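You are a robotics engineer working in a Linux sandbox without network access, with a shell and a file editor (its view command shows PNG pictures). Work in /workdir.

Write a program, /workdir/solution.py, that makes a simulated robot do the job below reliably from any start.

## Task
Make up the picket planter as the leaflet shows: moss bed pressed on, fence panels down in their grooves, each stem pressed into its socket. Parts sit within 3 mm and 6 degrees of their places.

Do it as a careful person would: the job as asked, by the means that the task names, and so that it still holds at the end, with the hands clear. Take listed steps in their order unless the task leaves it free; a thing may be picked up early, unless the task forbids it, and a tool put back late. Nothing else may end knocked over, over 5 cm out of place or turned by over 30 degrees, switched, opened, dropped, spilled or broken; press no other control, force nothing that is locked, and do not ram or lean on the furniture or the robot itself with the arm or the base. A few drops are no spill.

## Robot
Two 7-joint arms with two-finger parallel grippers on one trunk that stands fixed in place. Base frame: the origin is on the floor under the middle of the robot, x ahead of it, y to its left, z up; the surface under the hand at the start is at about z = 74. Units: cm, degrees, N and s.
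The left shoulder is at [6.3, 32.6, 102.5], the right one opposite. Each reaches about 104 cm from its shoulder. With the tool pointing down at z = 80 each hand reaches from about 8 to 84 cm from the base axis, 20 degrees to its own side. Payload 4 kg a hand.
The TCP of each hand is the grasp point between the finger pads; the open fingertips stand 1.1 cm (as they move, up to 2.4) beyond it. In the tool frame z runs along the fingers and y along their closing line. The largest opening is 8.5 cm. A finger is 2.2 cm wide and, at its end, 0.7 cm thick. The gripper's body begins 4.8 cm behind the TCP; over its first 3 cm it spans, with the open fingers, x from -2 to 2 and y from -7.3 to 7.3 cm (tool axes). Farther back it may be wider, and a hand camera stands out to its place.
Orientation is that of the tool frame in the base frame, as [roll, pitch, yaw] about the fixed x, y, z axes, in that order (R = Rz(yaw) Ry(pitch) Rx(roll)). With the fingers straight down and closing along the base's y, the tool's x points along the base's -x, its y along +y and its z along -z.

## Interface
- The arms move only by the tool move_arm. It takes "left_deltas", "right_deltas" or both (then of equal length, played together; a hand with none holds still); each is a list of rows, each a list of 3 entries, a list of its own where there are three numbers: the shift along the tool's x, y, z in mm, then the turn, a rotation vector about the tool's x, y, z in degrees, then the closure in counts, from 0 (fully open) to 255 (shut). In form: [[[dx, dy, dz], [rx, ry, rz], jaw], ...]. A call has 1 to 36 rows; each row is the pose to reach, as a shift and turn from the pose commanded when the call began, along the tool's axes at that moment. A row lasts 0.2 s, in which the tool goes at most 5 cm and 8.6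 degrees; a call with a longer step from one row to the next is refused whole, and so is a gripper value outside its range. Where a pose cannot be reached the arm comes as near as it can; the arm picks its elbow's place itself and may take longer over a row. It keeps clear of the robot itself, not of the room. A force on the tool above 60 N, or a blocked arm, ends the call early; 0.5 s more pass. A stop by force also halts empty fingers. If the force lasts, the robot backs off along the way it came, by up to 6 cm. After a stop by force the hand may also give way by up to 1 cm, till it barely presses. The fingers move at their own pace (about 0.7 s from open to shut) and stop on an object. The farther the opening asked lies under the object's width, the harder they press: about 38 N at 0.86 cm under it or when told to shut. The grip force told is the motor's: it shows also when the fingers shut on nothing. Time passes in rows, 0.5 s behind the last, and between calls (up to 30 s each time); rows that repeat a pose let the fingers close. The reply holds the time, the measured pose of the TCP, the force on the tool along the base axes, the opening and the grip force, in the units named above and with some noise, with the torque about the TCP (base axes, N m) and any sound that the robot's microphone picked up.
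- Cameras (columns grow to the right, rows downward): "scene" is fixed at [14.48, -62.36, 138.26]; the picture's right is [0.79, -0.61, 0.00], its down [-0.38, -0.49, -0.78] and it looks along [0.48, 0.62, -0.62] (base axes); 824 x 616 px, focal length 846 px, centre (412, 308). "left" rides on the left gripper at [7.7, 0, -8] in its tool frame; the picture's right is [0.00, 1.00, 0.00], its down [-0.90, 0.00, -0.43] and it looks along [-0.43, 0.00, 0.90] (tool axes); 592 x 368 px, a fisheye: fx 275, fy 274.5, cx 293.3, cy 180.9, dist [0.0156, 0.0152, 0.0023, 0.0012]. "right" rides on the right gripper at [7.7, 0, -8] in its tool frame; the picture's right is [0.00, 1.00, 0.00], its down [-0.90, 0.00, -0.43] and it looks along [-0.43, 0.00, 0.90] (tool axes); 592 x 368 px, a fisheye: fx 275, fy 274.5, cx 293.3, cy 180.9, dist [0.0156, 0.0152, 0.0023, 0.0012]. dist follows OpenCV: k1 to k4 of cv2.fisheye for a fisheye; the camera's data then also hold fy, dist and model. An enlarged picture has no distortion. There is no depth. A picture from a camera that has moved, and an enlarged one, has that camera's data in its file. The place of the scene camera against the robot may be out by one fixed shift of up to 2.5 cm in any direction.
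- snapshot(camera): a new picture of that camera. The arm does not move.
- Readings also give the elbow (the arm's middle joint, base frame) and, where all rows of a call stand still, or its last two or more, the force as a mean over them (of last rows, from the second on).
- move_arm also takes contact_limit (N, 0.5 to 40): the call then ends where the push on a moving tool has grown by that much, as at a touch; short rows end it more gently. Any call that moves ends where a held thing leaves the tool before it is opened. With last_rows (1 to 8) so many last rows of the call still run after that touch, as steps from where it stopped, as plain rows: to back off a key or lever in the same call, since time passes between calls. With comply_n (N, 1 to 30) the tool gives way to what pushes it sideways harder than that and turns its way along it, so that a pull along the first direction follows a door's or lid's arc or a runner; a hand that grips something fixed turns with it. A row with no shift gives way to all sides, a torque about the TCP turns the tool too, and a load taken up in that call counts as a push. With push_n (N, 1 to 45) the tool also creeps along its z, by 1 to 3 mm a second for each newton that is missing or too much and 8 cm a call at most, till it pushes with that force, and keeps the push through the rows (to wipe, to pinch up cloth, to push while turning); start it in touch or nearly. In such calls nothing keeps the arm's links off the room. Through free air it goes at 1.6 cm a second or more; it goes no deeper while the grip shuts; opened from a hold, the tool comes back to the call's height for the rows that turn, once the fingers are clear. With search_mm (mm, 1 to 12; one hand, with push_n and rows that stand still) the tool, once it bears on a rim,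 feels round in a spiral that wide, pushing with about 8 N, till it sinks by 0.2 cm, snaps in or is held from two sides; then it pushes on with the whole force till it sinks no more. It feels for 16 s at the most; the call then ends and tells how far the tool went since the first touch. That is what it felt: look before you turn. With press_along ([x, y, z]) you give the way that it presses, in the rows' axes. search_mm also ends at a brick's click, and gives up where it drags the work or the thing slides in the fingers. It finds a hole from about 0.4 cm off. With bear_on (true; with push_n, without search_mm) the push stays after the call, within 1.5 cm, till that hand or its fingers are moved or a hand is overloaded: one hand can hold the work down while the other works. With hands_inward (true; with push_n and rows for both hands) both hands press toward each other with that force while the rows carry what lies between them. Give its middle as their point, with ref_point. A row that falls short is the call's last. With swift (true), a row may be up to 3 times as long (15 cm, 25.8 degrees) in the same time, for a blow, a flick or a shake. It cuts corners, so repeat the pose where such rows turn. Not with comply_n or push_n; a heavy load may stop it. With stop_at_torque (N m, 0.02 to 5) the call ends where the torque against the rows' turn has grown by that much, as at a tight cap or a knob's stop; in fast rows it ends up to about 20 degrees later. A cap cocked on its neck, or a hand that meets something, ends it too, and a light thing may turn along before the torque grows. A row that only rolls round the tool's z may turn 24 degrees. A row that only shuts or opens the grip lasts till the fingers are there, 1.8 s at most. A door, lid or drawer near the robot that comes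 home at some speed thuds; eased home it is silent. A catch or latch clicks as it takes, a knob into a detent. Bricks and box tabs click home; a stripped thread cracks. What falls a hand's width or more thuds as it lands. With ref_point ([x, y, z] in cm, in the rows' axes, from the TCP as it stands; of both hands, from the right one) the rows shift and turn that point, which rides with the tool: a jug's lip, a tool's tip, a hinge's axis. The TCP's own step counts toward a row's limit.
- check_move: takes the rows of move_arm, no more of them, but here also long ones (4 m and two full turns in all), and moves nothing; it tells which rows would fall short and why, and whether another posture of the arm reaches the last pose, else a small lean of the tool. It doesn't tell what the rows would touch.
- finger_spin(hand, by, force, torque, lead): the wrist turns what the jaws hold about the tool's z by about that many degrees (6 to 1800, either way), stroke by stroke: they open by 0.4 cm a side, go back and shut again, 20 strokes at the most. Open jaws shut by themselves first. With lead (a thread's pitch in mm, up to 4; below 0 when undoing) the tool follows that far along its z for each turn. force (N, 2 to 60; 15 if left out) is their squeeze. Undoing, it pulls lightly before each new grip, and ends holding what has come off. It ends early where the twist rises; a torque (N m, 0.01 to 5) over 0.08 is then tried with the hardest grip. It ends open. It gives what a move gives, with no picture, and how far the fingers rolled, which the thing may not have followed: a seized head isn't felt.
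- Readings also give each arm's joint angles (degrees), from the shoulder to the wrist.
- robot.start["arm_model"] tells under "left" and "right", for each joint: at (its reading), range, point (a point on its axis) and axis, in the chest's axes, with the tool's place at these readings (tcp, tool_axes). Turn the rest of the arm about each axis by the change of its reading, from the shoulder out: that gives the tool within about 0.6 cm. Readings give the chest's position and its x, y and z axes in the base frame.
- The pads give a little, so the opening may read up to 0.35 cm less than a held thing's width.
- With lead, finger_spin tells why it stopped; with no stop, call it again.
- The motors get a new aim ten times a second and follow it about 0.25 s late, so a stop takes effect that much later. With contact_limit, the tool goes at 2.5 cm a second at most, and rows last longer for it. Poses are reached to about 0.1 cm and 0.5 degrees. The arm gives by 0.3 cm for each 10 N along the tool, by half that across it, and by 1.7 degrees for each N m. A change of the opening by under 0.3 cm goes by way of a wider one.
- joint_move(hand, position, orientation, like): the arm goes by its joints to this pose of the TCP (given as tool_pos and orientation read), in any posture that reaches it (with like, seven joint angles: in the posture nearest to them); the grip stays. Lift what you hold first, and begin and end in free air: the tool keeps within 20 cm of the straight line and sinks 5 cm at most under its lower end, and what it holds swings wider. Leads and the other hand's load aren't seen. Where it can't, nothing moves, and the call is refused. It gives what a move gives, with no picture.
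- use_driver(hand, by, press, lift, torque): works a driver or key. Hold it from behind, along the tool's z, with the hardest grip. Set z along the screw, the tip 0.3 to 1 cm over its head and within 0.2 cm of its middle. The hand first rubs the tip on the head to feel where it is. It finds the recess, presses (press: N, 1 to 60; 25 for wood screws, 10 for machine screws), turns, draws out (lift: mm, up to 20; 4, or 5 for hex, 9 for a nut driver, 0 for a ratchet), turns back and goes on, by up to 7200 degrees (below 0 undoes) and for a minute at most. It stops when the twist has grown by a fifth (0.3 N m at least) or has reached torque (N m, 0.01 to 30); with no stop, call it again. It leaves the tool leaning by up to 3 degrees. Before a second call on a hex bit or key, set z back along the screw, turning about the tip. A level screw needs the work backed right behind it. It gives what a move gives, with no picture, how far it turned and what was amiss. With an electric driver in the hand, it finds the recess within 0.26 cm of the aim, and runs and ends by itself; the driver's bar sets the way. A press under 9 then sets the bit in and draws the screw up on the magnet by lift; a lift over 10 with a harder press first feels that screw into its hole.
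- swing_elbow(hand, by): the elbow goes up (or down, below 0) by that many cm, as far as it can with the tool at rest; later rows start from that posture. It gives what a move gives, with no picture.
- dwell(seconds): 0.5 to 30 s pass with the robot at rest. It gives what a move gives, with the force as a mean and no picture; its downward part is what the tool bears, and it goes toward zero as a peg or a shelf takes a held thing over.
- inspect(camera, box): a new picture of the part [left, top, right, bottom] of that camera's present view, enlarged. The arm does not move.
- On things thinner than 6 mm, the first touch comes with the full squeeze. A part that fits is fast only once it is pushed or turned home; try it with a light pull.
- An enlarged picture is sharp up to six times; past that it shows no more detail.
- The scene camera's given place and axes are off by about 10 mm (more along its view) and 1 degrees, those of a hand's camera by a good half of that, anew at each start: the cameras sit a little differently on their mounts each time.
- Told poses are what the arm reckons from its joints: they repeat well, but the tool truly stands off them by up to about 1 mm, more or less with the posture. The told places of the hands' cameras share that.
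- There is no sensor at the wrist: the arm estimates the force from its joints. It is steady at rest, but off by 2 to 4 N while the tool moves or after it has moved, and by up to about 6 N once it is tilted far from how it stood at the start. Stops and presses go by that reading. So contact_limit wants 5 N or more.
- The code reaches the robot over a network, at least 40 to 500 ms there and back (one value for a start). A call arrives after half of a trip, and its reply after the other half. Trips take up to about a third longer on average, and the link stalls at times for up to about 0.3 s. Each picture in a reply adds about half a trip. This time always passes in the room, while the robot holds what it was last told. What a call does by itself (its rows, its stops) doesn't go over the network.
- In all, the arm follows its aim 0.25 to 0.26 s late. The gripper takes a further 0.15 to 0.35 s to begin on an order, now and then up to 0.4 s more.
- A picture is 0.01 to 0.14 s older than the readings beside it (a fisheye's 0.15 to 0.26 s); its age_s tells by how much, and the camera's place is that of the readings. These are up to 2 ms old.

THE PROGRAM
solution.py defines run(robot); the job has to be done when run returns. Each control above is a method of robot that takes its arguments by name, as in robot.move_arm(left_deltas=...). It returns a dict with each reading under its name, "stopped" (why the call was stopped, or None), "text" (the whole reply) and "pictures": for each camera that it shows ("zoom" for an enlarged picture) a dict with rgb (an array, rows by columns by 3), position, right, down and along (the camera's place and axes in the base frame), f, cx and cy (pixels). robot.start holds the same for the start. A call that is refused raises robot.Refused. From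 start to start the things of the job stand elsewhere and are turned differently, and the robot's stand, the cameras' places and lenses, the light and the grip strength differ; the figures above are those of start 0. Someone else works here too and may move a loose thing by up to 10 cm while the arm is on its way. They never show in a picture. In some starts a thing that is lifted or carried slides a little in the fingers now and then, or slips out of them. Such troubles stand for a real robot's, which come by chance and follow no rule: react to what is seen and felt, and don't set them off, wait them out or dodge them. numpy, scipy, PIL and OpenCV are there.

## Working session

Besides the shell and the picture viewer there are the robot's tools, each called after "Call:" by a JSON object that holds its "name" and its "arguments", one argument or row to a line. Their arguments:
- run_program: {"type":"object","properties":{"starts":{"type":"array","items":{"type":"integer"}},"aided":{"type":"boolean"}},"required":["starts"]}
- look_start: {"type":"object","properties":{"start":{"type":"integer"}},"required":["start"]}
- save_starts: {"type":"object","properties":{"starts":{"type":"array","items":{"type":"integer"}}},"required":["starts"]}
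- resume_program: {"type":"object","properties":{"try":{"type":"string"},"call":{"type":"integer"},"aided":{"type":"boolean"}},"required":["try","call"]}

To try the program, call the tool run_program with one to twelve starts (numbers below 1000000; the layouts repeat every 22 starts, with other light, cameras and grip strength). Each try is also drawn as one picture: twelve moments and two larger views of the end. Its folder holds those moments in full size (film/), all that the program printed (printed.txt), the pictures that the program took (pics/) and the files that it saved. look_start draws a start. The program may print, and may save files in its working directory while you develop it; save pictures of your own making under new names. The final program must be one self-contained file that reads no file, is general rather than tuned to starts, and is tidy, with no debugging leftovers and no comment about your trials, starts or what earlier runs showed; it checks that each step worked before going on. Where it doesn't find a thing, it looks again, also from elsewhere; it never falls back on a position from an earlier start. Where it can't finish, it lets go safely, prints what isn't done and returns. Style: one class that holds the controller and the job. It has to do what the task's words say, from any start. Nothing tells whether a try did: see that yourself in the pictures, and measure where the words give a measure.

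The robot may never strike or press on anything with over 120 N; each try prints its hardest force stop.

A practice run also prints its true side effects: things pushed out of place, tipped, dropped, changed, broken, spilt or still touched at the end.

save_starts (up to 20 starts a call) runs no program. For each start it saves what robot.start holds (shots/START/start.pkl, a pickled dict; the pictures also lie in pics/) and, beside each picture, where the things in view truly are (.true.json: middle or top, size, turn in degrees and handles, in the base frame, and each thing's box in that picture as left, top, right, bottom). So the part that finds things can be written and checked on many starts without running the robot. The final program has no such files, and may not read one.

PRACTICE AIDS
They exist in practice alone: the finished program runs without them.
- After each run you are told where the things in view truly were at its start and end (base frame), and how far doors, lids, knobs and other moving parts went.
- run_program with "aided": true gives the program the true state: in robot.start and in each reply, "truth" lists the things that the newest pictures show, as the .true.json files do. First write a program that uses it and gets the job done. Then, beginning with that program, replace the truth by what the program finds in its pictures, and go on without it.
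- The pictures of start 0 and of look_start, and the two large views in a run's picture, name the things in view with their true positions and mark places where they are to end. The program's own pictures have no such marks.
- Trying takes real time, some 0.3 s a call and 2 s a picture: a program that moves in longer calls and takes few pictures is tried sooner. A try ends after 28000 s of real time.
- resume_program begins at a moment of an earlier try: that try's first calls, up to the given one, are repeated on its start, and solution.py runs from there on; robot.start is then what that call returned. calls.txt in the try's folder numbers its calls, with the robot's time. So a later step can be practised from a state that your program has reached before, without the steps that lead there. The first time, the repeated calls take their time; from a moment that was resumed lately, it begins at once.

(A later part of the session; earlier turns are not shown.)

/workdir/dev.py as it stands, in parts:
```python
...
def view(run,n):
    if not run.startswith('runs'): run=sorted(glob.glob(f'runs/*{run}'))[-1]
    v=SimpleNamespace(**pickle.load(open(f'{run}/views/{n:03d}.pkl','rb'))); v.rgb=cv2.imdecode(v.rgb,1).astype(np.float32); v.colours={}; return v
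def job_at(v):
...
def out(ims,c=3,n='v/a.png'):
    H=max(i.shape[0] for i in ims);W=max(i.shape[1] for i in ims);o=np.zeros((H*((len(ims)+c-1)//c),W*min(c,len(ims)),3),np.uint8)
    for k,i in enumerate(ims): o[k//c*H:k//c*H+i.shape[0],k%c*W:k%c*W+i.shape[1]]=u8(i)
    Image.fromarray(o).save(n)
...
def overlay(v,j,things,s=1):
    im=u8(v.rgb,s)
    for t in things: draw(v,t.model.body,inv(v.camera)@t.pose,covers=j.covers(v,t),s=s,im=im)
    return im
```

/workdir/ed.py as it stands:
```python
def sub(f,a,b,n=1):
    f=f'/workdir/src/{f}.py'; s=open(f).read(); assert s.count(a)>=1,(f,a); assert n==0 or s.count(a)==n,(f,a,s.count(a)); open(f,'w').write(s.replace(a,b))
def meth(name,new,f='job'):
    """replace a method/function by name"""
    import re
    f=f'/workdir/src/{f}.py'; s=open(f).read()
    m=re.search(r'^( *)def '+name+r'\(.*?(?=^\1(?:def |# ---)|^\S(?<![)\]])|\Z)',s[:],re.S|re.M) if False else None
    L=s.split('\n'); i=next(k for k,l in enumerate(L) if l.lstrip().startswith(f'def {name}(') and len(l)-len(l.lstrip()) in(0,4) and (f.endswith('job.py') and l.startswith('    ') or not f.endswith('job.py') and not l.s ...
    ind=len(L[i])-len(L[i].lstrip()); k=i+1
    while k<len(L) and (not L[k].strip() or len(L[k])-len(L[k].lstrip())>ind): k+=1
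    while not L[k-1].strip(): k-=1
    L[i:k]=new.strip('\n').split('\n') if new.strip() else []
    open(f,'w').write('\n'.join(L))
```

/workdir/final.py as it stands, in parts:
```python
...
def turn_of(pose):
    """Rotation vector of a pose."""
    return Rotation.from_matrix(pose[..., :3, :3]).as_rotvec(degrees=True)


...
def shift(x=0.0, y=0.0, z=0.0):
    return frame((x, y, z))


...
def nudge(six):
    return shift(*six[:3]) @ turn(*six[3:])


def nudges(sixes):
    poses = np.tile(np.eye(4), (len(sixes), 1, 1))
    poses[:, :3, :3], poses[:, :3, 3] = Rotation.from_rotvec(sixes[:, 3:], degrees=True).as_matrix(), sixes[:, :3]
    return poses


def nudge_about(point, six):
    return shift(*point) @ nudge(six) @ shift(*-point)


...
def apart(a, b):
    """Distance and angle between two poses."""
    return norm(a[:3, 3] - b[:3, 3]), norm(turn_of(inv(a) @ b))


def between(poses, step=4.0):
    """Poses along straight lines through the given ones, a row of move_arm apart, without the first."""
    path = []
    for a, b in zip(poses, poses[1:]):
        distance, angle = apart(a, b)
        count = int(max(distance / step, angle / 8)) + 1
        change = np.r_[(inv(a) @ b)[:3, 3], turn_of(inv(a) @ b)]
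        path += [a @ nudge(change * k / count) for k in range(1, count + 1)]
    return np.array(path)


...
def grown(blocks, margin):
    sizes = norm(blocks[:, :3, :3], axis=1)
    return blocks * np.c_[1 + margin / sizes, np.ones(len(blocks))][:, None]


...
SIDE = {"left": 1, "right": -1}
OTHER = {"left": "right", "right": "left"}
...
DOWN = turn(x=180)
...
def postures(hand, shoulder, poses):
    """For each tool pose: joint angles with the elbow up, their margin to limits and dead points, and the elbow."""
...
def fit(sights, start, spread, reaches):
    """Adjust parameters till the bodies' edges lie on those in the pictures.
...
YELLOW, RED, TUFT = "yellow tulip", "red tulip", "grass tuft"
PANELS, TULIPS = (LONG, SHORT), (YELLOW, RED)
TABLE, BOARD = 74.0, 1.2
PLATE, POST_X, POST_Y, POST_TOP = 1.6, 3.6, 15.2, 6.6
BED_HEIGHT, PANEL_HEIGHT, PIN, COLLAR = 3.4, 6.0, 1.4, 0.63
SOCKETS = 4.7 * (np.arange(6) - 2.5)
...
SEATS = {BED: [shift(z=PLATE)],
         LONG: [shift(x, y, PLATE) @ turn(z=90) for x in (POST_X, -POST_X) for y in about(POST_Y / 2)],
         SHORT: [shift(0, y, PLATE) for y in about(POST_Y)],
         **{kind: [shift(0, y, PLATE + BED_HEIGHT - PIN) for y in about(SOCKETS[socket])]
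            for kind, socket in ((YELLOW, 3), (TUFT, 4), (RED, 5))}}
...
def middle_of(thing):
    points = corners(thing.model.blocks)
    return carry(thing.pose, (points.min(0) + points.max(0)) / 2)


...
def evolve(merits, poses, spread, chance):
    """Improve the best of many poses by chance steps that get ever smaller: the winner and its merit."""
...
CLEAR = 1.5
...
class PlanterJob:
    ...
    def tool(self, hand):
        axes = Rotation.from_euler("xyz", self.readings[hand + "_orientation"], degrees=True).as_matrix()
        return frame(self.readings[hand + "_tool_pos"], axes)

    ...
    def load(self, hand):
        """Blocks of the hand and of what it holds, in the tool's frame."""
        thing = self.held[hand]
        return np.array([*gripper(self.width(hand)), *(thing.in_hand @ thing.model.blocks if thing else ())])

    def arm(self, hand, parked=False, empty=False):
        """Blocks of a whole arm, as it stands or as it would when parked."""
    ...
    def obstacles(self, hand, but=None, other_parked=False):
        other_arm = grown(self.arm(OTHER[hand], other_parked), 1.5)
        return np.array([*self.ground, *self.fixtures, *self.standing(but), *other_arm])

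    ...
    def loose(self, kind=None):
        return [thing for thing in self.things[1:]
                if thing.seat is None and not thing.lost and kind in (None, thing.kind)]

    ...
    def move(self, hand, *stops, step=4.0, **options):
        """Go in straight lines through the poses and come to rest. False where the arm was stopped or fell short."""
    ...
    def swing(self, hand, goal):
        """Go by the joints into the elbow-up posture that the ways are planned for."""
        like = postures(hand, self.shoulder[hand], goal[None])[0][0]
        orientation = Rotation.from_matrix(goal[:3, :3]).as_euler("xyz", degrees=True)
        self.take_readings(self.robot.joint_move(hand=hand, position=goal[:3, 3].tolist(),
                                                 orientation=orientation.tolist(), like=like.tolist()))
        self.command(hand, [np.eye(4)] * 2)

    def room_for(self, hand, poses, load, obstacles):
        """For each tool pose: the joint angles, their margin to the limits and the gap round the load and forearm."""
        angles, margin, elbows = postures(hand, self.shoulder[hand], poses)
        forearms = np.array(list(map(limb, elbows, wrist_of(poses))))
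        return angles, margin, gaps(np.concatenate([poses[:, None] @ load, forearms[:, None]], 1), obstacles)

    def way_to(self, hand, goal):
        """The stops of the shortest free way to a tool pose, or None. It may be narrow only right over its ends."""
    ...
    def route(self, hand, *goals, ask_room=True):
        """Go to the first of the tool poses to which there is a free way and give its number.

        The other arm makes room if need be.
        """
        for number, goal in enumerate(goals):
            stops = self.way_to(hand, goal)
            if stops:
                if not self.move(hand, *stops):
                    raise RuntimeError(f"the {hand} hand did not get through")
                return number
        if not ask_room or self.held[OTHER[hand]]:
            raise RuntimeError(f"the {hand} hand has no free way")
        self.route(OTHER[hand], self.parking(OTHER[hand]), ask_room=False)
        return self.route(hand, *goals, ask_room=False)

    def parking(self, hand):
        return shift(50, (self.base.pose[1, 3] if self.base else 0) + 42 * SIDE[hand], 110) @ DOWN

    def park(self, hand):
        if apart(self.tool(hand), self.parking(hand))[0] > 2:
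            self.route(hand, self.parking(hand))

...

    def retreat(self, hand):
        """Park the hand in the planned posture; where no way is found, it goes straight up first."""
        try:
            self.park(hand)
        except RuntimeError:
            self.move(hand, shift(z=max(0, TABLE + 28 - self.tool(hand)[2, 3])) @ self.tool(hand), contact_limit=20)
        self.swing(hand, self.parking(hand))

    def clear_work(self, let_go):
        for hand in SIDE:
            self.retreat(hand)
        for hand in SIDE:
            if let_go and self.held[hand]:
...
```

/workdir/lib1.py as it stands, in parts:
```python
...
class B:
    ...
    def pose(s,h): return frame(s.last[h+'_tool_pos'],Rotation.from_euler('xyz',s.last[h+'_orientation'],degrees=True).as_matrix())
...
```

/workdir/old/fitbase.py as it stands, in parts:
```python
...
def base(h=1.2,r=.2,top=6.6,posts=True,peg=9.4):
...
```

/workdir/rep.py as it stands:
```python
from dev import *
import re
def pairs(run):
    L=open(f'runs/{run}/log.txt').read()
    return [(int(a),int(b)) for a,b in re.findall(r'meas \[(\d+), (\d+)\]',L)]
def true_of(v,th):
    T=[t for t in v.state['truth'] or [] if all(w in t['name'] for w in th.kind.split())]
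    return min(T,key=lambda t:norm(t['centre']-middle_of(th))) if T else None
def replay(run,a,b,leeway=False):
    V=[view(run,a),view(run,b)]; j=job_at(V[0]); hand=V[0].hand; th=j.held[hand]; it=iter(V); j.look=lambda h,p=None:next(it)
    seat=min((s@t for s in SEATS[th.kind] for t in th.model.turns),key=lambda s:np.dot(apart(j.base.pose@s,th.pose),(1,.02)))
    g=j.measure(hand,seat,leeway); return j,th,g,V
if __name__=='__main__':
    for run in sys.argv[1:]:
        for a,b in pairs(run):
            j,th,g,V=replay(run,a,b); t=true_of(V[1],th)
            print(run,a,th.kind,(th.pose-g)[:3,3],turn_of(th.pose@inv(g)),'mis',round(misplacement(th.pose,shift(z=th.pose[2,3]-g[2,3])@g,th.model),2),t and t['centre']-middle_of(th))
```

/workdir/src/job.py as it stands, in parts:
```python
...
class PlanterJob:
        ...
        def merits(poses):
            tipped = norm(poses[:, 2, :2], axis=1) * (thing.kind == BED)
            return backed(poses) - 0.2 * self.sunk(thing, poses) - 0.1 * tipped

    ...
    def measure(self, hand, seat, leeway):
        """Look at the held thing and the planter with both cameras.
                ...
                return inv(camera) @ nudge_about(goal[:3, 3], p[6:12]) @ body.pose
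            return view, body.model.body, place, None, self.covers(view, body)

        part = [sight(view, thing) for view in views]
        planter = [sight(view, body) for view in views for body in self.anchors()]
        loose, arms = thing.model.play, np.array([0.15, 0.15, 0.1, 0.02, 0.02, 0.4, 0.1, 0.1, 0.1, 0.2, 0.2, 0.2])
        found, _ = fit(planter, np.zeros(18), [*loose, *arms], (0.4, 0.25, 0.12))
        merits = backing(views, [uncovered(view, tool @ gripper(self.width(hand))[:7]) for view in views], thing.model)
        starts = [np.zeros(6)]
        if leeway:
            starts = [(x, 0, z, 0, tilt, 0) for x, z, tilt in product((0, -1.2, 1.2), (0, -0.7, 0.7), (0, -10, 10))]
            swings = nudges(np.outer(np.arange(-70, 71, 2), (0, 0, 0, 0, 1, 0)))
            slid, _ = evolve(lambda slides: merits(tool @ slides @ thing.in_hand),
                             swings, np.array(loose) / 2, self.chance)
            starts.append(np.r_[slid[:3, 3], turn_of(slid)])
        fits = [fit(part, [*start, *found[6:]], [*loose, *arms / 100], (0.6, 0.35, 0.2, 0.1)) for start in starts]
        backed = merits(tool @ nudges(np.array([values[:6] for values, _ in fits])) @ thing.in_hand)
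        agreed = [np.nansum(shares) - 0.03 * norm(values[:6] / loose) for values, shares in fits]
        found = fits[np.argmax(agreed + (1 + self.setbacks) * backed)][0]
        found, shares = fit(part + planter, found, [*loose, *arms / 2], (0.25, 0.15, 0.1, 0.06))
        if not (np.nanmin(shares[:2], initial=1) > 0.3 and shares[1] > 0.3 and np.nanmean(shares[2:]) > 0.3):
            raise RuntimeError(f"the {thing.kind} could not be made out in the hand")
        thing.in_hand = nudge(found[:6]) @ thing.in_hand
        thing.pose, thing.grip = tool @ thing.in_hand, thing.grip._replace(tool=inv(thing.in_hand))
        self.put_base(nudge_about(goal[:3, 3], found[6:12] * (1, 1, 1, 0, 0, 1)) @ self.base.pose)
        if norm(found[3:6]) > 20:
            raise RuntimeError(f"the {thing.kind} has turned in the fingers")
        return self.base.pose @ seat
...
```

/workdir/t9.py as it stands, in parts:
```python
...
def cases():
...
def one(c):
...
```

```bash
cd /workdir; grep -n "!!" runs/022_start90/log.txt | cut -c1-200; N=$(grep -n "!!" runs/022_start90/log.txt | head -1 | cut -d: -f1); sed -n "$((N-8)),$((N+42))p" runs/022_start90/log.txt | sed -e 's/  */ /g' | cut -c1-230
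```

```text
98:!!  RuntimeError('the long panel could not be made out in the hand') call 179 view 43
102:!!  RuntimeError('the long panel has turned in the fingers') call 189 view 45
196:!!  RuntimeError('the left hand has no free way') call 358 view 78
199:!!R  Refused('it found no way there; nothing moved') call 360 view 78
203:!!R  Refused('it found no way there; nothing moved') call 362 view 78
 got 0.33
 aim r [ 0.75 -0.43 0.5 ] 22 side 0.9 hidden 0.11
 meas [38, 39] [0.72 0.65 0.78 0.93 0.85 0.82] grip [-1.43 -0.02 -0.12 0.04 -0.18 -0.07] base [ 0.07 -0.17 0.06] w [ 0.05 -0.07 -0.15] 1.7s
 off [-0.21 1.64 6.7 ] [ 0.58 -0.04 0.16] true d=[ 0.03 -1.45 -0.22] yaw -90.0 tilt 0
 meas [40, 41] [0.72 0.65 0.84 0.9 0.83 0.82] grip [ 0.01 -0.02 0.02 0.04 -0.04 -0.02] base [ 0.02 -0.01 0.02] w [ 0.07 -0.08 -0.13] 0.3s
 off [ 0.01 -0.03 6.89] [-0.19 -0.07 -0.23] true d=[-0.01 -1.42 -0.24] yaw -90.0 tilt 0
 #177 move l True {'step': 0.15, 'contact_limit': 6} left [ 0.07 -0.18 -0.05] 0.5 F [0.3, 2.9, 6.8] w 0.33 
 meas [42, 43] [0.51 0.29 0.82 0.84 0.82 0.74] grip [ 0.04 -0.09 0.04 0.01 2.69 -0.57] base [ 0.01 -0.05 0.01] w [ 0.08 -0.09 -0.13] 0.3s
!! RuntimeError('the long panel could not be made out in the hand') call 179 view 43
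== long panel call 185 t=482.7 cpu 34
 aim r [-0.83 0.23 0.51] 22 side 0.97 hidden 0.03
 meas [44, 45] [0.83 0.85 0.8 0.75 0.78 0.67] grip [ 0.71 -0.03 -0.36 0.17 20.3 0.22] base [ 0.01 0. -0.04] w [0.09 0. 0.14] 1.8s
!! RuntimeError('the long panel has turned in the fingers') call 189 view 45
== long panel call 195 t=509.7 cpu 37
 pick right merit 113.3 at [6.17 0. 7.16] w 0.32 cost 61.7 z [-0.15 0.44 -0.89] x [ 0.43 -0.78 -0.45] call 198
 fit [46, 47] r [0.97 0.82] moved [0.05 0.68] long panel [ 47.68 -5.9 107.06] yaw 117.0 tilt 5.5 true d=[ 0.12 -0. -0.16] yaw 117.0 tilt 5 0.8s
 shut 0.33 [-3.1, 0.5, 2.1]
 got 0.33
== long panel call 206 t=544.4 cpu 39
 aim l [0.75 0.43 0.5 ] 22 side 0.9 hidden 0.07
 meas [48, 49] [0.86 0.79 0.84 0.8 0.85 0.99] grip [ 0.06 -0.05 -0.05 0.07 0.29 -0.1 ] base [-0.06 0.08 -0.02] w [ 0.01 -0.1 0.06] 1.4s
 off [ 0.1 -0.17 6.92] [-0.28 -0.27 0.42] true d=[ 0.05 0.04 -0.1 ] yaw 90.0 tilt 1
 #213 move r True {'step': 0.15, 'contact_limit': 6} left [-0.03 -0.02 0. ] 0.1 F [-2.8, 0.0, 3.0] w 0.33 
 meas [50, 51] [0.65 0.79 0.85 0.91 0.83 0.99] grip [ 0.06 0.05 0.01 0.02 -0.09 -0.12] base [-0.03 -0.06 -0.01] w [-0.03 -0.15 0.04] 0.2s
 off [0.02 0.05 3.68] [ 0.11 -0. -0.04] true d=[ 0.06 0.1 -0.15] yaw 90.0 tilt 0
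 #217 move r True {'step': 0.07, 'contact_limit': 6} left [-0.01 0.02 -0.04] 0.1 F [-1.1, 0.6, 1.7] w 0.33 
 pressed right [-3.6 7.6 1.6] z [-0. 0.51 -0.86] 
== short panel call 219 t=579.8 cpu 41
 pick left merit 68.8 at [0. 0. 6.14] w 0.32 cost 0.0 z [ 0. -0. -1.] x [1. 0. 0.] call 222
 fit [52] l [0.94] moved [0.24 0.34] short panel [58.01 19.46 78.2 ] yaw 0.3 tilt 0.0 true d=[-0.01 0.04 -0.1 ] yaw 0.0 tilt 0 0.3s
 shut 0.33 [-1.1, -0.9, 0.7]
 got 0.33
 aim r [ 0.22 -0.84 0.5 ] 22 side 0.97 hidden 0.16
 meas [53, 54] [0.91 0.88 0.83 0.87 0.49 0.86] grip [-0.01 0.02 -0.09 -0.03 0.14 -0.11] base [0.1 0.05 0.07] w [ 0.09 -0.03 -0.06] 1.1s
 off [-0.07 -0.04 6.88] [-0.03 -0.04 0.31] true d=[-0.03 0.03 -0.12] yaw 0.0 tilt 0
 #234 move l True {'step': 0.15, 'contact_limit': 6} left [-0.03 0.04 -0.01] 0.3 F [-0.3, -0.6, 0.0] w 0.33 
 meas [55, 56] [0.9 0.84 0.87 0.8 0.53 0.91] grip [ 0.02 -0.02 0.02 0.01 -0.06 0.03] base [ 0.02 0.01 -0.02] w [ 0.12 -0.02 -0.06] 0.3s
 off [ 0.02 -0.04 3.7 ] [-0.02 0.02 0.29] true d=[-0.05 0.01 -0.13] yaw 0.0 tilt 0
 #238 move l True {'step': 0.07, 'contact_limit': 6} left [-0.01 -0.02 -0.02] 0.2 F [-0.3, -0.8, -0.4] w 0.33 
 pressed left [ 0. 15.2 1.6] z [-0. 0. -1.] 
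== short panel call 240 t=636.8 cpu 44
 pick left merit 64.2 at [0.63 0. 6.34] w 0.32 cost 7.5 z [ 0.26 0. -0.97] x [-0.97 0. -0.26] call 244
 fit [57] l [0.92] moved [0.3 0.27] short panel [57.9 23.59 78.2 ] yaw 0.3 tilt 0.0 true d=[ 0.1 0.11 -0.1 ] yaw 0.0 tilt 0 0.3s
 shut 0.33 [-0.8, -0.4, 0.7]
 got 0.33
 aim r [-0.22 -0.84 0.5 ] 29 side 0.97 hidden 0.13
 meas [58, 59] [0.67 0.86 0.78 0.78 0.76 0.63] grip [ 0.03 -0.07 -0.06 -0.03 0.17 -0.49] base [-0.22 -0.06 -0.04] w [-0.12 -0.1 -0.1 ] 1.2s
 off [0.31 0.05 6.97] [-0.1 0.17 0.69] true d=[ 0.11 0.07 -0.15] yaw 0.0 tilt 0
 #256 move l True {'step': 0.15, 'contact_limit': 6} left [-0.01 0.01 0.03] 0.2 F [-0.6, -0.5, 0.4] w 0.33 
 meas [60, 61] [0.63 0.74 0.93 0.93 0.78 0.41] grip [-0.02 -0.01 0.01 -0.01 -0.21 -0.04] base [ 0.02 -0.01 -0.02] w [-0.11 -0.15 -0.08] 0.3s
 off [0.03 0. 3.69] [ 0.19 -0.14 -0.09] true d=[ 0.09 0.05 -0.15] yaw -1.0 tilt 1
```

```bash
cd /workdir && for s in 83 85 91; do echo "--- $s"; grep -B7 -A2 "!!" runs/022_start$s/log.txt | sed -e 's/  */ /g' | cut -c1-200; done
```

```text
--- 83
 aim r [-0.09 0.35 0.93] 22 side 0.85 hidden 0.0
 fit [62, 63] r [0.83 0.82] moved [1.36 8.75] grass tuft [ 85.04 -14.14 75.7 ] yaw -52.1 tilt 90.1 true d=[-0.14 -0.16 -0.2 ] yaw -143.0 tilt 91 1.7s
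 pick right merit 96.1 at [2.33 0. 6.98] w 2.6 cost 34.7 z [ 0.43 -0.09 -0.9 ] x [-0.5 0.81 -0.32] call 276
 fit [64] r [0.87] moved [0.06 0.04] grass tuft [ 85.03 -14.08 75.7 ] yaw -52.0 tilt 90.1 true d=[-0.13 -0.22 -0.2 ] yaw -143.0 tilt 91 0.5s
 shut 1.89 [-0.1, 3.5, 3.4]
 got 1.89
 #281 move_arm stopped in row 3 (right hand): the held thing left the tool; the commanded pose is now the measured one ['stopped in row 3 (right hand): the held thing left the tool; the commanded pose
!! RuntimeError('the grass tuft slipped out of the fingers') call 281 view 64
 search [65, 74] 1 [0.65] grass tuft [ 86.25 -14.14 74.86] yaw -50.6 tilt 90.2 true d=[-0.35 0.04 0.24] yaw -137.0 tilt 83
 aim r [-0.32 -0.18 0.93] 22 side 0.97 hidden 0.0
--- 85
 aim l [-0.49 0.28 0.83] 22 side 1.0 hidden 0.0
 fit [63, 64] l [0.77 0.77] moved [0.16 2.59] grass tuft [67.92 4.3 76.4 ] yaw -121.8 tilt 83.6 true d=[-0.02 -0. -0.1 ] yaw -31.0 tilt 83 1.3s
 pick left merit 58.1 at [1.56 0. 4.16] w 1.27 cost 3.5 z [ 0.41 0.63 -0.66] x [0.33 0.57 0.75] call 288
 fit [65] l [0.78] moved [0.16 0.58] grass tuft [67.82 4.22 76.4 ] yaw -121.2 tilt 83.6 true d=[ 0.08 0.08 -0.1 ] yaw -31.0 tilt 83 0.5s
 shut 1.27 [0.1, 0.1, 0.1]
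 got 1.27
 #293 move_arm stopped in row 7 (left hand): the held thing left the tool; the commanded pose is now the measured one ['stopped in row 7 (left hand): the held thing left the tool; the commanded pose i
!! RuntimeError('the grass tuft slipped out of the fingers') call 293 view 65
 search [66, 75] 1 [0.63] grass tuft [68.21 4.91 76.49] yaw -123.2 tilt 78.7 true d=[-0.01 -0.11 -0.19] yaw -32.0 tilt 83
 aim l [-0.18 0.31 0.93] 29 side 0.95 hidden 0.0
--- 91
 pressed left [-3.6 -7.6 1.6] z [ 0. -0.01 -1. ] 
== short panel call 179 t=390.0 cpu 33
 pick left merit 69.7 at [0. 0. 6.14] w 0.32 cost 0.0 z [ 0. -0. -1.] x [1. 0. 0.] call 182
 fit [44] l [1.] moved [0.3 0.02] short panel [58.01 9.63 78.2 ] yaw -0.0 tilt 0.0 true d=[-0.01 -0.13 -0.1 ] yaw 0.0 tilt 0 0.3s
 shut 0.31 [-0.2, 1.1, 0.8]
 got 0.31
 #188 move_arm stopped in row 7 (left hand): the held thing left the tool; the commanded pose is now the measured one ['stopped in row 7 (left hand): the held thing left the tool; the commanded pose i
!! RuntimeError('the short panel slipped out of the fingers') call 188 view 44
 search [45, 54] 1 [0.43] short panel [54.89 10.04 76.37] yaw -91.3 tilt 82.2 true d=[ 0.01 -0.44 -0.07] yaw 0.0 tilt 90
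 aim l [0.09 0.35 0.93] 29 side 0.95 hidden 0.25
--
 fit [60, 61, 62] l [0.58 0.77 0.68] moved [0.06 0.5 ] short panel [54.84 9.67 76.39] yaw 90.1 tilt 89.9 true d=[ 0.06 -0.07 -0.09] yaw 0.0 tilt 90 0.1s
 pick right merit 39.8 at [ 0. -1.9 2.5] w 6.3 cost 40 z [ 0.29 0. -0.96] x [ 0. -1. -0.] call 250
 fit [63] r [0.88] moved [0.11 0.21] short panel [54.76 9.59 76.39] yaw 90.3 tilt 89.9 true d=[ 0.14 0.01 -0.09] yaw 0.0 tilt 90 0.5s
 #254 move_arm stopped in row 12 (right hand): the force on the tool changed by as much as was asked; the commanded pose now lies on the row's line, as far along as the tool got ["stopped in row 12 (r
 #254 move r False {'step': 0.08, 'contact_limit': 6} left [ 0.05 0.03 -0.41] 0.4 F [-0.2, 0.7, 2.0] w 7.51 
 #256 move_arm stopped in row 3 (right hand): the held thing left the tool; the commanded pose is now the measured one ['stopped in row 3 (right hand): the held thing left the tool; the commanded pose
 shut 0.0 [0.0, -1.5, 4.0]
!! RuntimeError('the short panel was missed by the fingers') call 258 view 63
 search [64, 73] 1 [0.45] short panel [54.82 10.13 76.37] yaw -89.9 tilt 81.1 true d=[-0.02 -0.33 -0.07] yaw 1.0 tilt 90
 aim l [-0.18 0.31 0.93] 22 side 0.96 hidden 0.25
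```

```bash
cd /workdir && sed -n "184,225p" runs/022_start90/log.txt | sed -e 's/  */ /g' | cut -c1-260; sed -n "352,372p" runs/022_start90/calls.txt | cut -c1-260; cat t10.py | head -40
```

```text
 off [-0.02 -0.11 7.28] [-1.24 -0.69 -0.71] true d=[-0.02 0.08 -0.04] yaw 173.0 tilt 1
 #340 move_arm None ['heard: snap']
 #340 move r True {'step': 0.07, 'contact_limit': 13} left [-0.03 0.02 -0.71] 0.4 F [-1.1, -1.7, 14.3] w 1.29 
 pressed right [ 0. -7.05 3.6 ] z [-0.01 0.59 -0.8 ] heard: snap
== grass tuft call 343 t=959.7 cpu 71
 aim r [0.31 0.18 0.93] 22 side 0.96 hidden 0.0
 aim r [-0.28 -0.49 0.83] 22 side 0.99 hidden 0.0
 fit [76, 77] r [0.76 0.81] moved [0.85 3.35] grass tuft [ 52.25 -44.04 76.18] yaw 139.3 tilt 78.8 true d=[ 0.05 0.04 -0.18] yaw -130.0 tilt 79 1.4s
 pick left merit 46.7 at [1.86 0. 4.16] w 1.27 cost 12.5 z [ 0.52 -0.46 -0.72] x [ 0.55 -0.46 0.69] call 352
 fit [78] l [0.86] moved [0.04 1.32] grass tuft [ 52.29 -43.98 76.18] yaw 138.0 tilt 78.8 true d=[ 0.01 -0.02 -0.18] yaw -130.0 tilt 79 0.5s
 shut 1.29 [-0.2, -0.5, 1.8]
 got 1.29
!! RuntimeError('the left hand has no free way') call 358 view 78
 #360 move_arm stopped in row 9 (left hand): the arm was blocked (hand on the other arm); the commanded pose is now the measured one ['stops so far: 1', 'stopped in row 9 (left hand): the arm was blocked (hand on the other arm); the commanded pose is now the m
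 #360 move l False {'contact_limit': 20} left [ 0.02 -0.36 10.48] 5.2 F [-1.1, 0.8, -2.0] w 1.29 
!!R Refused('it found no way there; nothing moved') call 360 view 78
 #361 move_arm None ['stops so far: 1']
 #362 move_arm None ['left hand out of reach, approached as far as the arm can: row 1 (row 1: joint 4 at its end (1 is at the shoulder); short by 2.4 cm and 0.0 degrees)', 'stops so far: 1']
 #362 move l False {'contact_limit': 20} left [ 0.07 -0.31 11.27] 0.7 F [-0.8, 0.2, -2.5] w 1.29 
!!R Refused('it found no way there; nothing moved') call 362 view 78
 #363 move_arm None ['stops so far: 1']
 #364 move_arm stopped in row 2 (left hand): the arm was blocked (hand on the other arm); the commanded pose is now the measured one ['left hand out of reach, approached as far as the arm can: row 1 (row 1: joint 4 at its end (1 is at the shoulder); short by 2
 #364 move l False {'contact_limit': 20} left [ 0.1 -0.29 11.1 ] 0.7 F [-1.0, 0.7, -3.4] w 1.29 
 #365 joint_move None ['stops so far: 2']
 #366 move_arm None ['stops so far: 2']
 #367 joint_move None ['stops so far: 2']
 #368 move_arm None ['stops so far: 2']
 #369 move_arm None ['stops so far: 2']
 #370 move_arm None ['stops so far: 2']
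 #371 move_arm None ['stops so far: 2']
 #372 move_arm None ['stops so far: 2']
 #373 move_arm None ['stops so far: 2']
 laid grass tuft [50.03 36.02 79.55] yaw 0.4 tilt 35.5 true d=[-1.13 -0.12 -3.25] yaw -88.0 tilt 83 call 373
 #374 move_arm None ['stops so far: 2']
 #375 joint_move None ['stops so far: 2']
 #376 move_arm None ['stops so far: 2']
 #377 move_arm None ['stops so far: 2']
 #378 joint_move None ['stops so far: 2']
 #379 move_arm None ['stops so far: 2']
 #381 joint_move None ['stops so far: 2']
 #382 move_arm None ['stops so far: 2']
 #384 joint_move None ['stops so far: 2']
352 988.2 s move_arm
353 988.7 s inspect
354 993.8 s move_arm
355 996.4 s move_arm
356 998.8 s move_arm
357 1001.2 s move_arm
358 1003.9 s move_arm
359 1007.3 s move_arm
360 1021.5 s move_arm
361 1025.4 s move_arm
362 1027.6 s move_arm
363 1031.7 s move_arm
364 1034.3 s move_arm
365 1040.7 s joint_move
366 1042.1 s move_arm
367 1043.6 s joint_move
368 1045.0 s move_arm
369 1048.2 s move_arm
370 1051.0 s move_arm
371 1053.7 s move_arm
372 1055.8 s move_arm
from dev import *
R=pickle.load(open('MT.pkl','rb'))
def bad(r,k): e=r['err'][k]; return e[0]>0.65 or e[1]>4.5
def ev(name,rule,show=False):
    n=0;L=[]
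    for r in R:
        if all(bad(r,k) for k in range(len(r['err']))): continue
        k=rule(r)
        if bad(r,k): n+=1; L.append((r,k))
    print(name,n,[(r['c'][0][5:].replace('start',''),r['c'][1]) for r,k in L][:14])
    if show:
        for r,k in L:
            g=min(range(len(r['err'])),key=lambda i:bad(r,i)*9-np.nansum(r['sh'][i]))
            print(r['c'],r['kind'])
            for i in (k,g): print('    ',i,r['vals'][i],r['sh'][i],r['b0'][i].round(2),r['b1'][i].round(2),r['err'][i])
print('hopeless',[(r['c'],r['kind'],r['err'][r['err'][:,0].argmin()]) for r in R if all(bad(r,k) for k in range(len(r['err'])))])
def mk(wb,which,pen,idx):
    def rule(r):
        s=np.nansum(r['sh'],1)-pen*norm(r['vals']/r['loose'],axis=1)+wb*r[which]
        return idx[np.argmax(s[idx])]
    return rule
near=list(range(27))
for which,extra in (('b0',[27]),('b0',[28]),('b1',[29]),('b1',[30])):
    for wb in (0,1,2,4):
        for pen in (.02,.04): ev(f'{which}{extra} wb{wb} pen{pen}',mk(wb,which,pen,near+extra))
ev('x',mk(1,'b1',.02,near+[29]),True)
```

```bash
cd /workdir && export OMP_NUM_THREADS=1; cat > t.py <<'E'
from dev import *
v=view('022_start90',78); j=job_at(v); th=j.loose(TUFT)[0]
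print(j.tool('left'),j.tool('right')[:3,3],j.readings['right_elbow'],j.readings['left_elbow'],j.readings['left_joint angles'])
t0=j.tool('left'); t=shift(z=3.5)@t0@shift(z=7)
th.in_hand=inv(t0@shift(z=7))@th.pose; j.held['left']=th
j.readings['left_tool_pos']=t[:3,3]; j.readings['left_gripper_width']=1.29
ld=j.load('left'); ob=j.obstacles('left')
for nm,p in (('pre',t0),('at',t),('up2',shift(z=2)@t),('up5',shift(z=5)@t),('up12',shift(z=12)@t),('back8',t@shift(z=-8))):
    print(nm,j.room_for('left',p[None],ld,ob), j.room_for('left',p[None],ld,grown(j.arm('right'),1.5))[2])
print(j.way_to('left',j.parking('left')))
E
python t.py
```

```text
[[  0.55  -0.65   0.52  49.42]
 [ -0.46  -0.76  -0.46 -41.61]
 [  0.69   0.01  -0.72  82.93]
 [  0.     0.     0.     1.  ]] [ 50.03 -42.21 110.01] [18.69, -45.02, 140.79] [25.88, -0.18, 119.0] [59.8, 67.2, -16.0, 50.7, 60.1, 32.7, -64.2]
pre (array([[ 52.72,  70.04, -37.57,  51.26,  82.03,  42.19, -69.65]]), array([40.]), array([2.03])) [2.5]
at (array([[ 56.31,  78.07, -35.88,  31.42,  70.29,  42.99, -52.65]]), array([29.14]), array([2.31])) [2.5]
up2 (array([[ 56.35,  76.59, -36.09,  31.05,  68.81,  44.35, -51.  ]]), array([28.57]), array([2.5])) [2.5]
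up5 (array([[ 56.59,  74.61, -36.34,  29.83,  66.45,  46.59, -48.22]]), array([26.74]), array([0.17])) [0.17]
up12 (array([[ 58.13,  71.36, -36.51,  23.2 ,  60.44,  53.1 , -40.23]]), array([16.8]), array([-5.73])) [-5.73]
back8 (array([[ 52.32,  66.09, -38.6 ,  52.4 ,  78.94,  44.54, -66.98]]), array([40.]), array([2.06])) [2.5]
None
```

```bash
cd /workdir && export OMP_NUM_THREADS=1; cat t9.py; cat > t.py <<'E'
from dev import *
V=[view('022_start90',n) for n in (38,39)]; j=job_at(V[0]); hand=V[0].hand; th=j.held[hand]
print(hand,th.grip.tool[:3,3])
out([overlay(v,j,[th]) for v in V],2)
E
python t.py
```

```text
from rep import *
from multiprocessing import Pool
def cases():
    C=[]
    for run in sorted(glob.glob('runs/01[5689]*')+glob.glob('runs/02*')):
        L=open(run+'/log.txt').read().split('\n'); first=True
        for l in L:
            if l.startswith('==') or 'pressed' in l: first=True
            m=re.search(r'meas \[(\d+), (\d+)\]',l)
            if m:
                if first: C.append((run,int(m[1]),int(m[2])))
                first=False
    return C
def one(c):
    run,a,b=c; V=[view(run,a),view(run,b)]; self=j=job_at(V[0]); hand=V[0].hand; thing=j.held[hand]
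    if thing is None: return
    T=true_of(V[1],thing)
    if T is None: return
    if j.leaflet is None: j.leaflet=shift(200)
    seat=min((s@t for s in SEATS[thing.kind] for t in thing.model.turns),key=lambda s:np.dot(apart(j.base.pose@s,thing.pose),(1,.02)))
    tool,goal,views=j.tool(hand),j.base.pose@seat,V; anchors = [self.base, *self.placed(BED)]
    def sight(view, body):
        def place(p):
            camera = view.camera if view.hand == hand else nudge_about(goal[:3, 3], p[12:]) @ view.camera
            pose = tool @ nudge(p[:6]) @ thing.in_hand if body is thing else nudge_about(goal[:3, 3], p[6:12]) @ body.pose
            return inv(camera) @ pose
        return view, body.model.body, place, None, self.covers(view, body)
    part, planter = [sight(view, thing) for view in views], [sight(view, body) for view in views for body in anchors]
    loose, arms = thing.model.play, np.array([0.15, 0.15, 0.1, 0.02, 0.02, 0.4, 0.1, 0.1, 0.1, 0.2, 0.2, 0.2])
    found, _ = fit(planter, np.zeros(18), [*loose, *arms], (0.4, 0.25, 0.12))
    fing=tool @ gripper(self.width(hand))[:7]
    alike=[solid for other in self.things if other is not thing and not other.lost and other.model.paint.keys() & thing.model.paint.keys() for solid in other.pose @ other.model.blocks]
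    M=[backing(views, [uncovered(view, fing) for view in views], thing.model),backing(views, [uncovered(view, [*fing,*alike]) for view in views], thing.model)]
    starts = [(x, 0, z, 0, tilt, 0) for x, z, tilt in product((0, -1.2, 1.2), (0, -0.7, 0.7), (0, -10, 10))]
    swings = nudges(np.outer(np.arange(-70, 71, 2), (0, 0, 0, 0, 1, 0)))
    for merits in (M[0],M[0],M[1],M[1]):
        slid, _ = evolve(lambda slides: merits(tool @ slides @ thing.in_hand), swings, np.array(loose) / 2, self.chance)
        starts.append(np.r_[slid[:3, 3], turn_of(slid)])
    fits = [fit(part, [*start, *found[6:]], [*loose, *arms / 100], (0.6, 0.35, 0.2, 0.1)) for start in starts]
    P=tool @ nudges(np.array([values[:6] for values, _ in fits])) @ thing.in_hand
    err=[]
    for p in P:
        thing.pose=p; err.append((norm(T['centre']-middle_of(thing)),abs(np.degrees(np.arccos(min(1,p[2,2])))-T['tilt'])))
    return dict(c=c,kind=thing.kind,vals=np.array([f[0][:6] for f in fits]),sh=np.array([f[1] for f in fits]),b0=M[0](P),b1=M[1](P),err=np.array(err),loose=np.array(loose))
if __name__=='__main__':
    C=cases(); print(len(C),flush=True)
    R=[r for r in Pool(2).imap(one,C) if r]; pickle.dump(R,open('MT.pkl','wb')); print(len(R))
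left [0.   0.   6.14]
```

View /workdir/v/a.png

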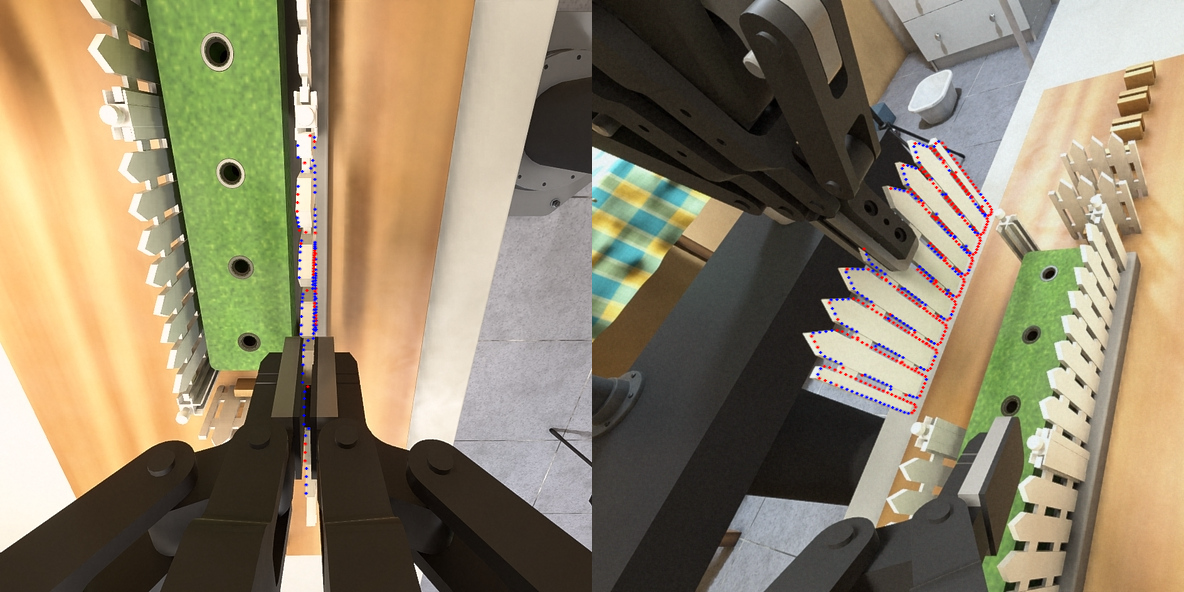

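```bash
cd /workdir && export OMP_NUM_THREADS=1; cat > t.py <<'E'
from t9 import *
r=one(('runs/022_start90',38,39))
s=np.nansum(r['sh'],1)-.03*norm(r['vals']/r['loose'],axis=1)+r['b0']
for k in np.argsort(-s)[:14]: print(k,r['vals'][k],r['sh'][k],r['b0'][k].round(2),r['b1'][k].round(2),r['err'][k],s[k].round(2))
k=0; print(k,r['vals'][k],r['sh'][k],r['b0'][k].round(2),r['b1'][k].round(2),r['err'][k],s[k].round(2))
E
python t.py
```

```text
9 [-1.43 -0.01 -0.13  0.02 -0.21 -0.07] [0.72 0.65] 0.3 0.24 [1.47 0.61] 1.58
0 [ 0.07 -0.06 -0.15  0.02 -0.73  0.46] [0.75 0.51] 0.32 0.25 [0.25 1.13] 1.54
1 [ 0.05 -0.03 -0.07  0.01 -4.43 -0.28] [0.75 0.38] 0.31 0.25 [0.28 4.83] 1.42
7 [-0.06 -0.03  0.26  0.01 -3.24 -0.36] [0.74 0.39] 0.32 0.25 [0.29 3.65] 1.41
6 [-0.28 -0.05  0.56  0.02  0.48 -0.33] [0.64 0.49] 0.33 0.25 [0.53 0.08] 1.41
24 [ 1.32 -0.06  0.55  0.02  0.41 -0.28] [0.64 0.46] 0.34 0.26 [1.4  0.02] 1.34
10 [-1.59 -0.02 -0.16  0.01 -3.88 -0.28] [0.73 0.4 ] 0.29 0.24 [1.84 4.28] 1.32
13 [-1.41 -0.01 -0.61  0.01 -5.72 -0.12] [0.74 0.38] 0.28 0.23 [1.88 6.12] 1.31
12 [-1.4  -0.01 -0.27  0.03 -2.05 -0.06] [0.7  0.38] 0.29 0.24 [1.57 2.45] 1.28
18 [ 1.37 -0.04 -0.13  0.03 -0.3  -0.26] [0.61 0.43] 0.33 0.24 [1.36 0.7 ] 1.28
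20 [ 1.25 -0.05  0.14  0.02  5.11  0.12] [0.63 0.39] 0.34 0.25 [1.52 4.71] 1.27
3 [-0.19 -0.03 -0.55  0.02  0.47 -0.25] [0.57 0.4 ] 0.3 0.23 [0.67 0.08] 1.23
21 [ 1.38 -0.01 -0.98  0.02 -0.58 -0.19] [0.64 0.38] 0.31 0.23 [1.71 0.98] 1.22
15 [-1.53 -0.05  0.55  0.01 -0.06  0.15] [0.67 0.34] 0.31 0.25 [1.61 0.46] 1.22
0 [ 0.07 -0.06 -0.15  0.02 -0.73  0.46] [0.75 0.51] 0.32 0.25 [0.25 1.13] 1.54
```

```bash
cd /workdir && export OMP_NUM_THREADS=1; python - <<'E'
from ed import *
sub('geo','''def nudge_about(point, six):''','''def six_of(pose):
    return np.r_[pose[:3, 3], turn_of(pose)]


def nudge_about(point, six):''')
sub('geo','''        change = np.r_[(inv(a) @ b)[:3, 3], turn_of(inv(a) @ b)]
        path += [a @ nudge(change * k / count) for k in range(1, count + 1)]''','''        path += [a @ nudge(six_of(inv(a) @ b) * k / count) for k in range(1, count + 1)]''')
sub('parts','''BED_HEIGHT, PANEL_HEIGHT, PIN, COLLAR = 3.4, 6.0, 1.4, 0.63''','''BED_HEIGHT, PANEL_HEIGHT, PICKET_PITCH, PIN, COLLAR = 3.4, 6.0, 1.61, 1.4, 0.63''')
s=open('src/job.py').read()
i=s.index("        starts = [np.zeros(6)]"); k=s.index("        found, shares = fit(part + planter, found")
s=s[:i]+'''
        def best_from(starts):
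            fits = [fit(part, [*start, *found[6:]], [*loose, *arms / 100], (0.6, 0.35, 0.2, 0.1)) for start in starts]
            backed = merits(tool @ nudges(np.array([values[:6] for values, _ in fits])) @ thing.in_hand)
            agreed = [np.nansum(shares) - 0.03 * norm(values[:6] / loose) for values, shares in fits]
            return fits[np.argmax(agreed + (1 + self.setbacks) * backed)][0]

        starts = [np.zeros(6)]
        if leeway:
            swings = nudges(np.outer(np.arange(-70, 71, 2), (0, 0, 0, 0, 1, 0)))
            slid, _ = evolve(lambda slides: merits(tool @ slides @ thing.in_hand),
                             swings, np.array(loose) / 2, self.chance)
            starts = [(x, 0, z, 0, tilt, 0) for x, z, tilt in product((0, -1.2, 1.2), (0, -0.7, 0.7), (0, -10, 10))]
            starts.append(six_of(slid))
        found = best_from(starts)
        if leeway and thing.kind in PANELS:
            held = nudge(found[:6]) @ thing.in_hand
            found = best_from([six_of(held @ shift(way * PICKET_PITCH) @ inv(thing.in_hand)) for way in (0, -1, 1)])
'''+s[k:]
open('src/job.py','w').write(s)
E
cat > t17.py <<'E'
from t9 import *
def one(c):
    run,a,b=c; V=[view(run,a),view(run,b)]; j=job_at(V[0]); hand=V[0].hand; thing=j.held[hand]
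    if thing is None or thing.kind not in PANELS: return
    T=true_of(V[1],thing)
    if T is None: return
    if j.leaflet is None: j.leaflet=shift(200)
    seat=min((s@t for s in SEATS[thing.kind] for t in thing.model.turns),key=lambda s:np.dot(apart(j.base.pose@s,thing.pose),(1,.02)))
    it=iter(V); j.look=lambda *a:next(it); p0=thing.pose; m=''
    try: j.measure(hand,seat,True)
    except RuntimeError as e: m=str(e)
    return c,np.round(apart(p0,thing.pose),1),norm(T['centre']-middle_of(thing)),abs(np.degrees(np.arccos(min(1,thing.pose[2,2])))-T['tilt']),m
if __name__=='__main__':
    R=[r for r in Pool(2).imap(one,cases()) if r]; print(len(R))
    for r in R:
        if r[2]>.5 or r[3]>3 or r[4] or r[1][0]>.5: print('BAD' if r[2]>.5 or r[3]>3 else 'ok ',r)
E
time python t17.py
```

```text
283
BAD (('runs/015_start48', 55, 56), array([0.6, 1. ]), np.float64(0.8287133194710196), np.float64(0.05433644720800668), '')
ok  (('runs/016_start63', 44, 45), array([0.7, 0.8]), np.float64(0.10690910506241896), np.float64(0.26511495344366487), '')
ok  (('runs/019_start51', 66, 67), array([0.7, 0.1]), np.float64(0.21020336599166228), np.float64(0.1393905342114776), '')
ok  (('runs/019_start51', 72, 73), array([ 3.1, 19.1]), np.float64(0.17069911196538323), np.float64(0.08798512637027756), '')
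ok  (('runs/019_start64', 42, 43), array([0.8, 0.2]), np.float64(0.21220281289522758), np.float64(0.15677413678455568), '')
BAD (('runs/019_start74', 73, 74), array([0.7, 0.2]), np.float64(0.9921104982295113), np.float64(179.76443839837702), '')
BAD (('runs/019_start74', 102, 103), array([0.2, 0.6]), np.float64(0.8723932325346284), np.float64(179.552865754518), '')
BAD (('runs/019_start74', 106, 107), array([0.1, 0.4]), np.float64(0.9603675229662229), np.float64(178.44024598573014), '')
BAD (('runs/019_start74', 114, 115), array([0.6, 2.8]), np.float64(0.6191198172396045), np.float64(175.39954018689457), '')
BAD (('runs/019_start74', 120, 121), array([0.3, 0.1]), np.float64(0.6473020692878374), np.float64(178.93302267593307), '')
BAD (('runs/019_start74', 124, 125), array([0.5, 4.9]), np.float64(0.9809313998418349), np.float64(170.00795547481138), '')
BAD (('runs/019_start74', 130, 131), array([0.1, 0.1]), np.float64(0.9130936017733935), np.float64(179.81019707838522), '')
BAD (('runs/019_start74', 134, 135), array([0. , 0.4]), np.float64(1.0114193215320906), np.float64(179.48197709095712), '')
BAD (('runs/019_start74', 138, 139), array([0. , 0.1]), np.float64(0.9961867698439449), np.float64(178.86071498439827), '')
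BAD (('runs/019_start74', 161, 162), array([0.4, 0.1]), np.float64(1.0437709931080497), np.float64(179.69730470084767), '')
BAD (('runs/019_start74', 165, 166), array([0. , 0.2]), np.float64(1.0471753460293365), np.float64(179.60805487714205), '')
BAD (('runs/019_start74', 171, 172), array([0.5, 1.8]), np.float64(1.0574008195731752), np.float64(176.22483582901336), '')
BAD (('runs/019_start74', 177, 178), array([0.1, 0.3]), np.float64(1.0241463151365024), np.float64(179.7818071390866), '')
BAD (('runs/019_start74', 181, 182), array([0.2, 1.4]), np.float64(1.0409575737572634), np.float64(177.73336585857473), '')
BAD (('runs/019_start74', 185, 186), array([0.3, 0.1]), np.float64(0.9153606297234632), np.float64(178.65319043911242), '')
BAD (('runs/019_start74', 189, 190), array([0.3, 1.5]), np.float64(0.9971117074615888), np.float64(177.56486046929928), '')
BAD (('runs/019_start74', 195, 196), array([0.2, 0.2]), np.float64(0.9843460129785961), np.float64(178.69989415766668), '')
BAD (('runs/019_start74', 229, 230), array([0.4, 1.4]), np.float64(1.807418706685328), np.float64(177.58131128079094), '')
BAD (('runs/019_start74', 235, 236), array([0.3, 0.2]), np.float64(0.7294822196377072), np.float64(178.56675830795476), '')
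ok  (('runs/020_start75', 108, 109), array([0.6, 4.5]), np.float64(0.305938601225561), np.float64(0.5375007069690554), '')
ok  (('runs/020_start81', 38, 39), array([0.7, 0.3]), np.float64(0.10287019099220161), np.float64(0.10215385439039916), '')
ok  (('runs/021_start81', 53, 54), array([0.7, 0.4]), np.float64(0.12575430482448494), np.float64(0.3708469331309032), '')
ok  (('runs/022_start90', 44, 45), array([ 2.9, 20.3]), np.float64(0.15729411474159588), np.float64(0.29407789754584357), 'the long panel has turned in the fingers')
ok  (('runs/022_start91', 33, 34), array([0.6, 0.4]), np.float64(0.1558292565632019), np.float64(0.28456980719649655), '')
real	3m49.041s
user	7m27.068s
sys	0m3.435s
```

```bash
cd /workdir && export OMP_NUM_THREADS=1; python - <<'E'
from ed import *
sub('job','''        self.route(OTHER[hand], self.parking(OTHER[hand]), ask_room=False)
''','''        self.route(OTHER[hand], self.parking(OTHER[hand], aside=True), self.parking(OTHER[hand]), ask_room=False)
''')
meth('parking','''
    def parking(self, hand, aside=False):
        x, y = (38, 57) if aside else (50, 42)
        return shift(x, (self.base.pose[1, 3] if self.base else 0) + y * SIDE[hand], 110) @ DOWN
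''')
meth('retreat','''
    def retreat(self, hand):
        """Park the hand in the planned posture; where no way is found, it goes up as far as the other arm allows."""
        try:
            self.park(hand)
        except RuntimeError:
            rises = np.linspace(0, max(0, TABLE + 28 - self.tool(hand)[2, 3]), 12)
            stops = np.array([shift(z=rise) @ self.tool(hand) for rise in rises])
            free = self.room_for(hand, stops[1:], self.load(hand), self.arm(OTHER[hand]))[2] > CLEAR
            self.move(hand, stops[np.argmin([*free, False])], contact_limit=20)
        self.swing(hand, self.parking(hand))
''')
E
cat > t.py <<'E'
from t9 import *
V=[view('015_start48',n) for n in (55,56)]; j=job_at(V[0]); hand=V[0].hand; thing=j.held[hand]; j.leaflet=shift(200)
T=true_of(V[1],thing); print(T,middle_of(thing))
seat=min((s@t for s in SEATS[thing.kind] for t in thing.model.turns),key=lambda s:np.dot(apart(j.base.pose@s,thing.pose),(1,.02)))
it=iter(V); j.look=lambda *a:next(it); j.measure(hand,seat,True); print(middle_of(thing)); out([overlay(v,j,[thing]) for v in V],2)
v=view('022_start90',78); j=job_at(v); th=j.loose(TUFT)[0]
t0=j.tool('left'); t=shift(z=3.5)@t0@shift(z=7)
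th.in_hand=inv(t0@shift(z=7))@th.pose; j.held['left']=th
j.readings['left_tool_pos']=t[:3,3]; j.readings['left_gripper_width']=1.29
for y in (-10,0,10):
  for h in SIDE:
    j.base.pose[1,3]+=y; p=j.parking(h,True); print(h,y,postures(h,j.shoulder[h],p[None])[1:]); j.base.pose[1,3]-=y
p=j.parking('right',True); w=j.way_to('right',p); print(w and [s[:3,3] for s in w])
j.readings['right_tool_pos']=p[:3,3]; j.readings['right_elbow']=postures('right',j.shoulder['right'],p[None])[2][0]
w=j.way_to('left',j.parking('left')); print(w and [s[:3,3] for s in w])
E
python t.py
```

```text
{'name': 'long fence panel', 'centre': [55.2, 2.5, 79.9], 'size': [14.3, 0.3, 5.8], 'yaw': -90.0, 'tilt': 1, 'foot_top_z': [77.0, 82.8]} [55.3   2.47 79.71]
[55.28  2.45 79.08]
left -10 (array([9.89]), array([[  6.65,  49.2 , 141.29]]))
right -10 (array([26.52]), array([[ 11.92, -49.57, 140.69]]))
left 0 (array([23.59]), array([[  7.15,  50.81, 140.57]]))
right 0 (array([24.]), array([[  7.19, -50.87, 140.54]]))
left 10 (array([26.64]), array([[ 11.84,  49.44, 140.75]]))
right 10 (array([10.16]), array([[  6.63, -49.22, 141.28]]))
[array([ 38.  , -57.13, 110.  ])]
[array([ 53.07, -44.8 ,  93.38]), array([ 50.  ,  41.87, 110.  ])]
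```

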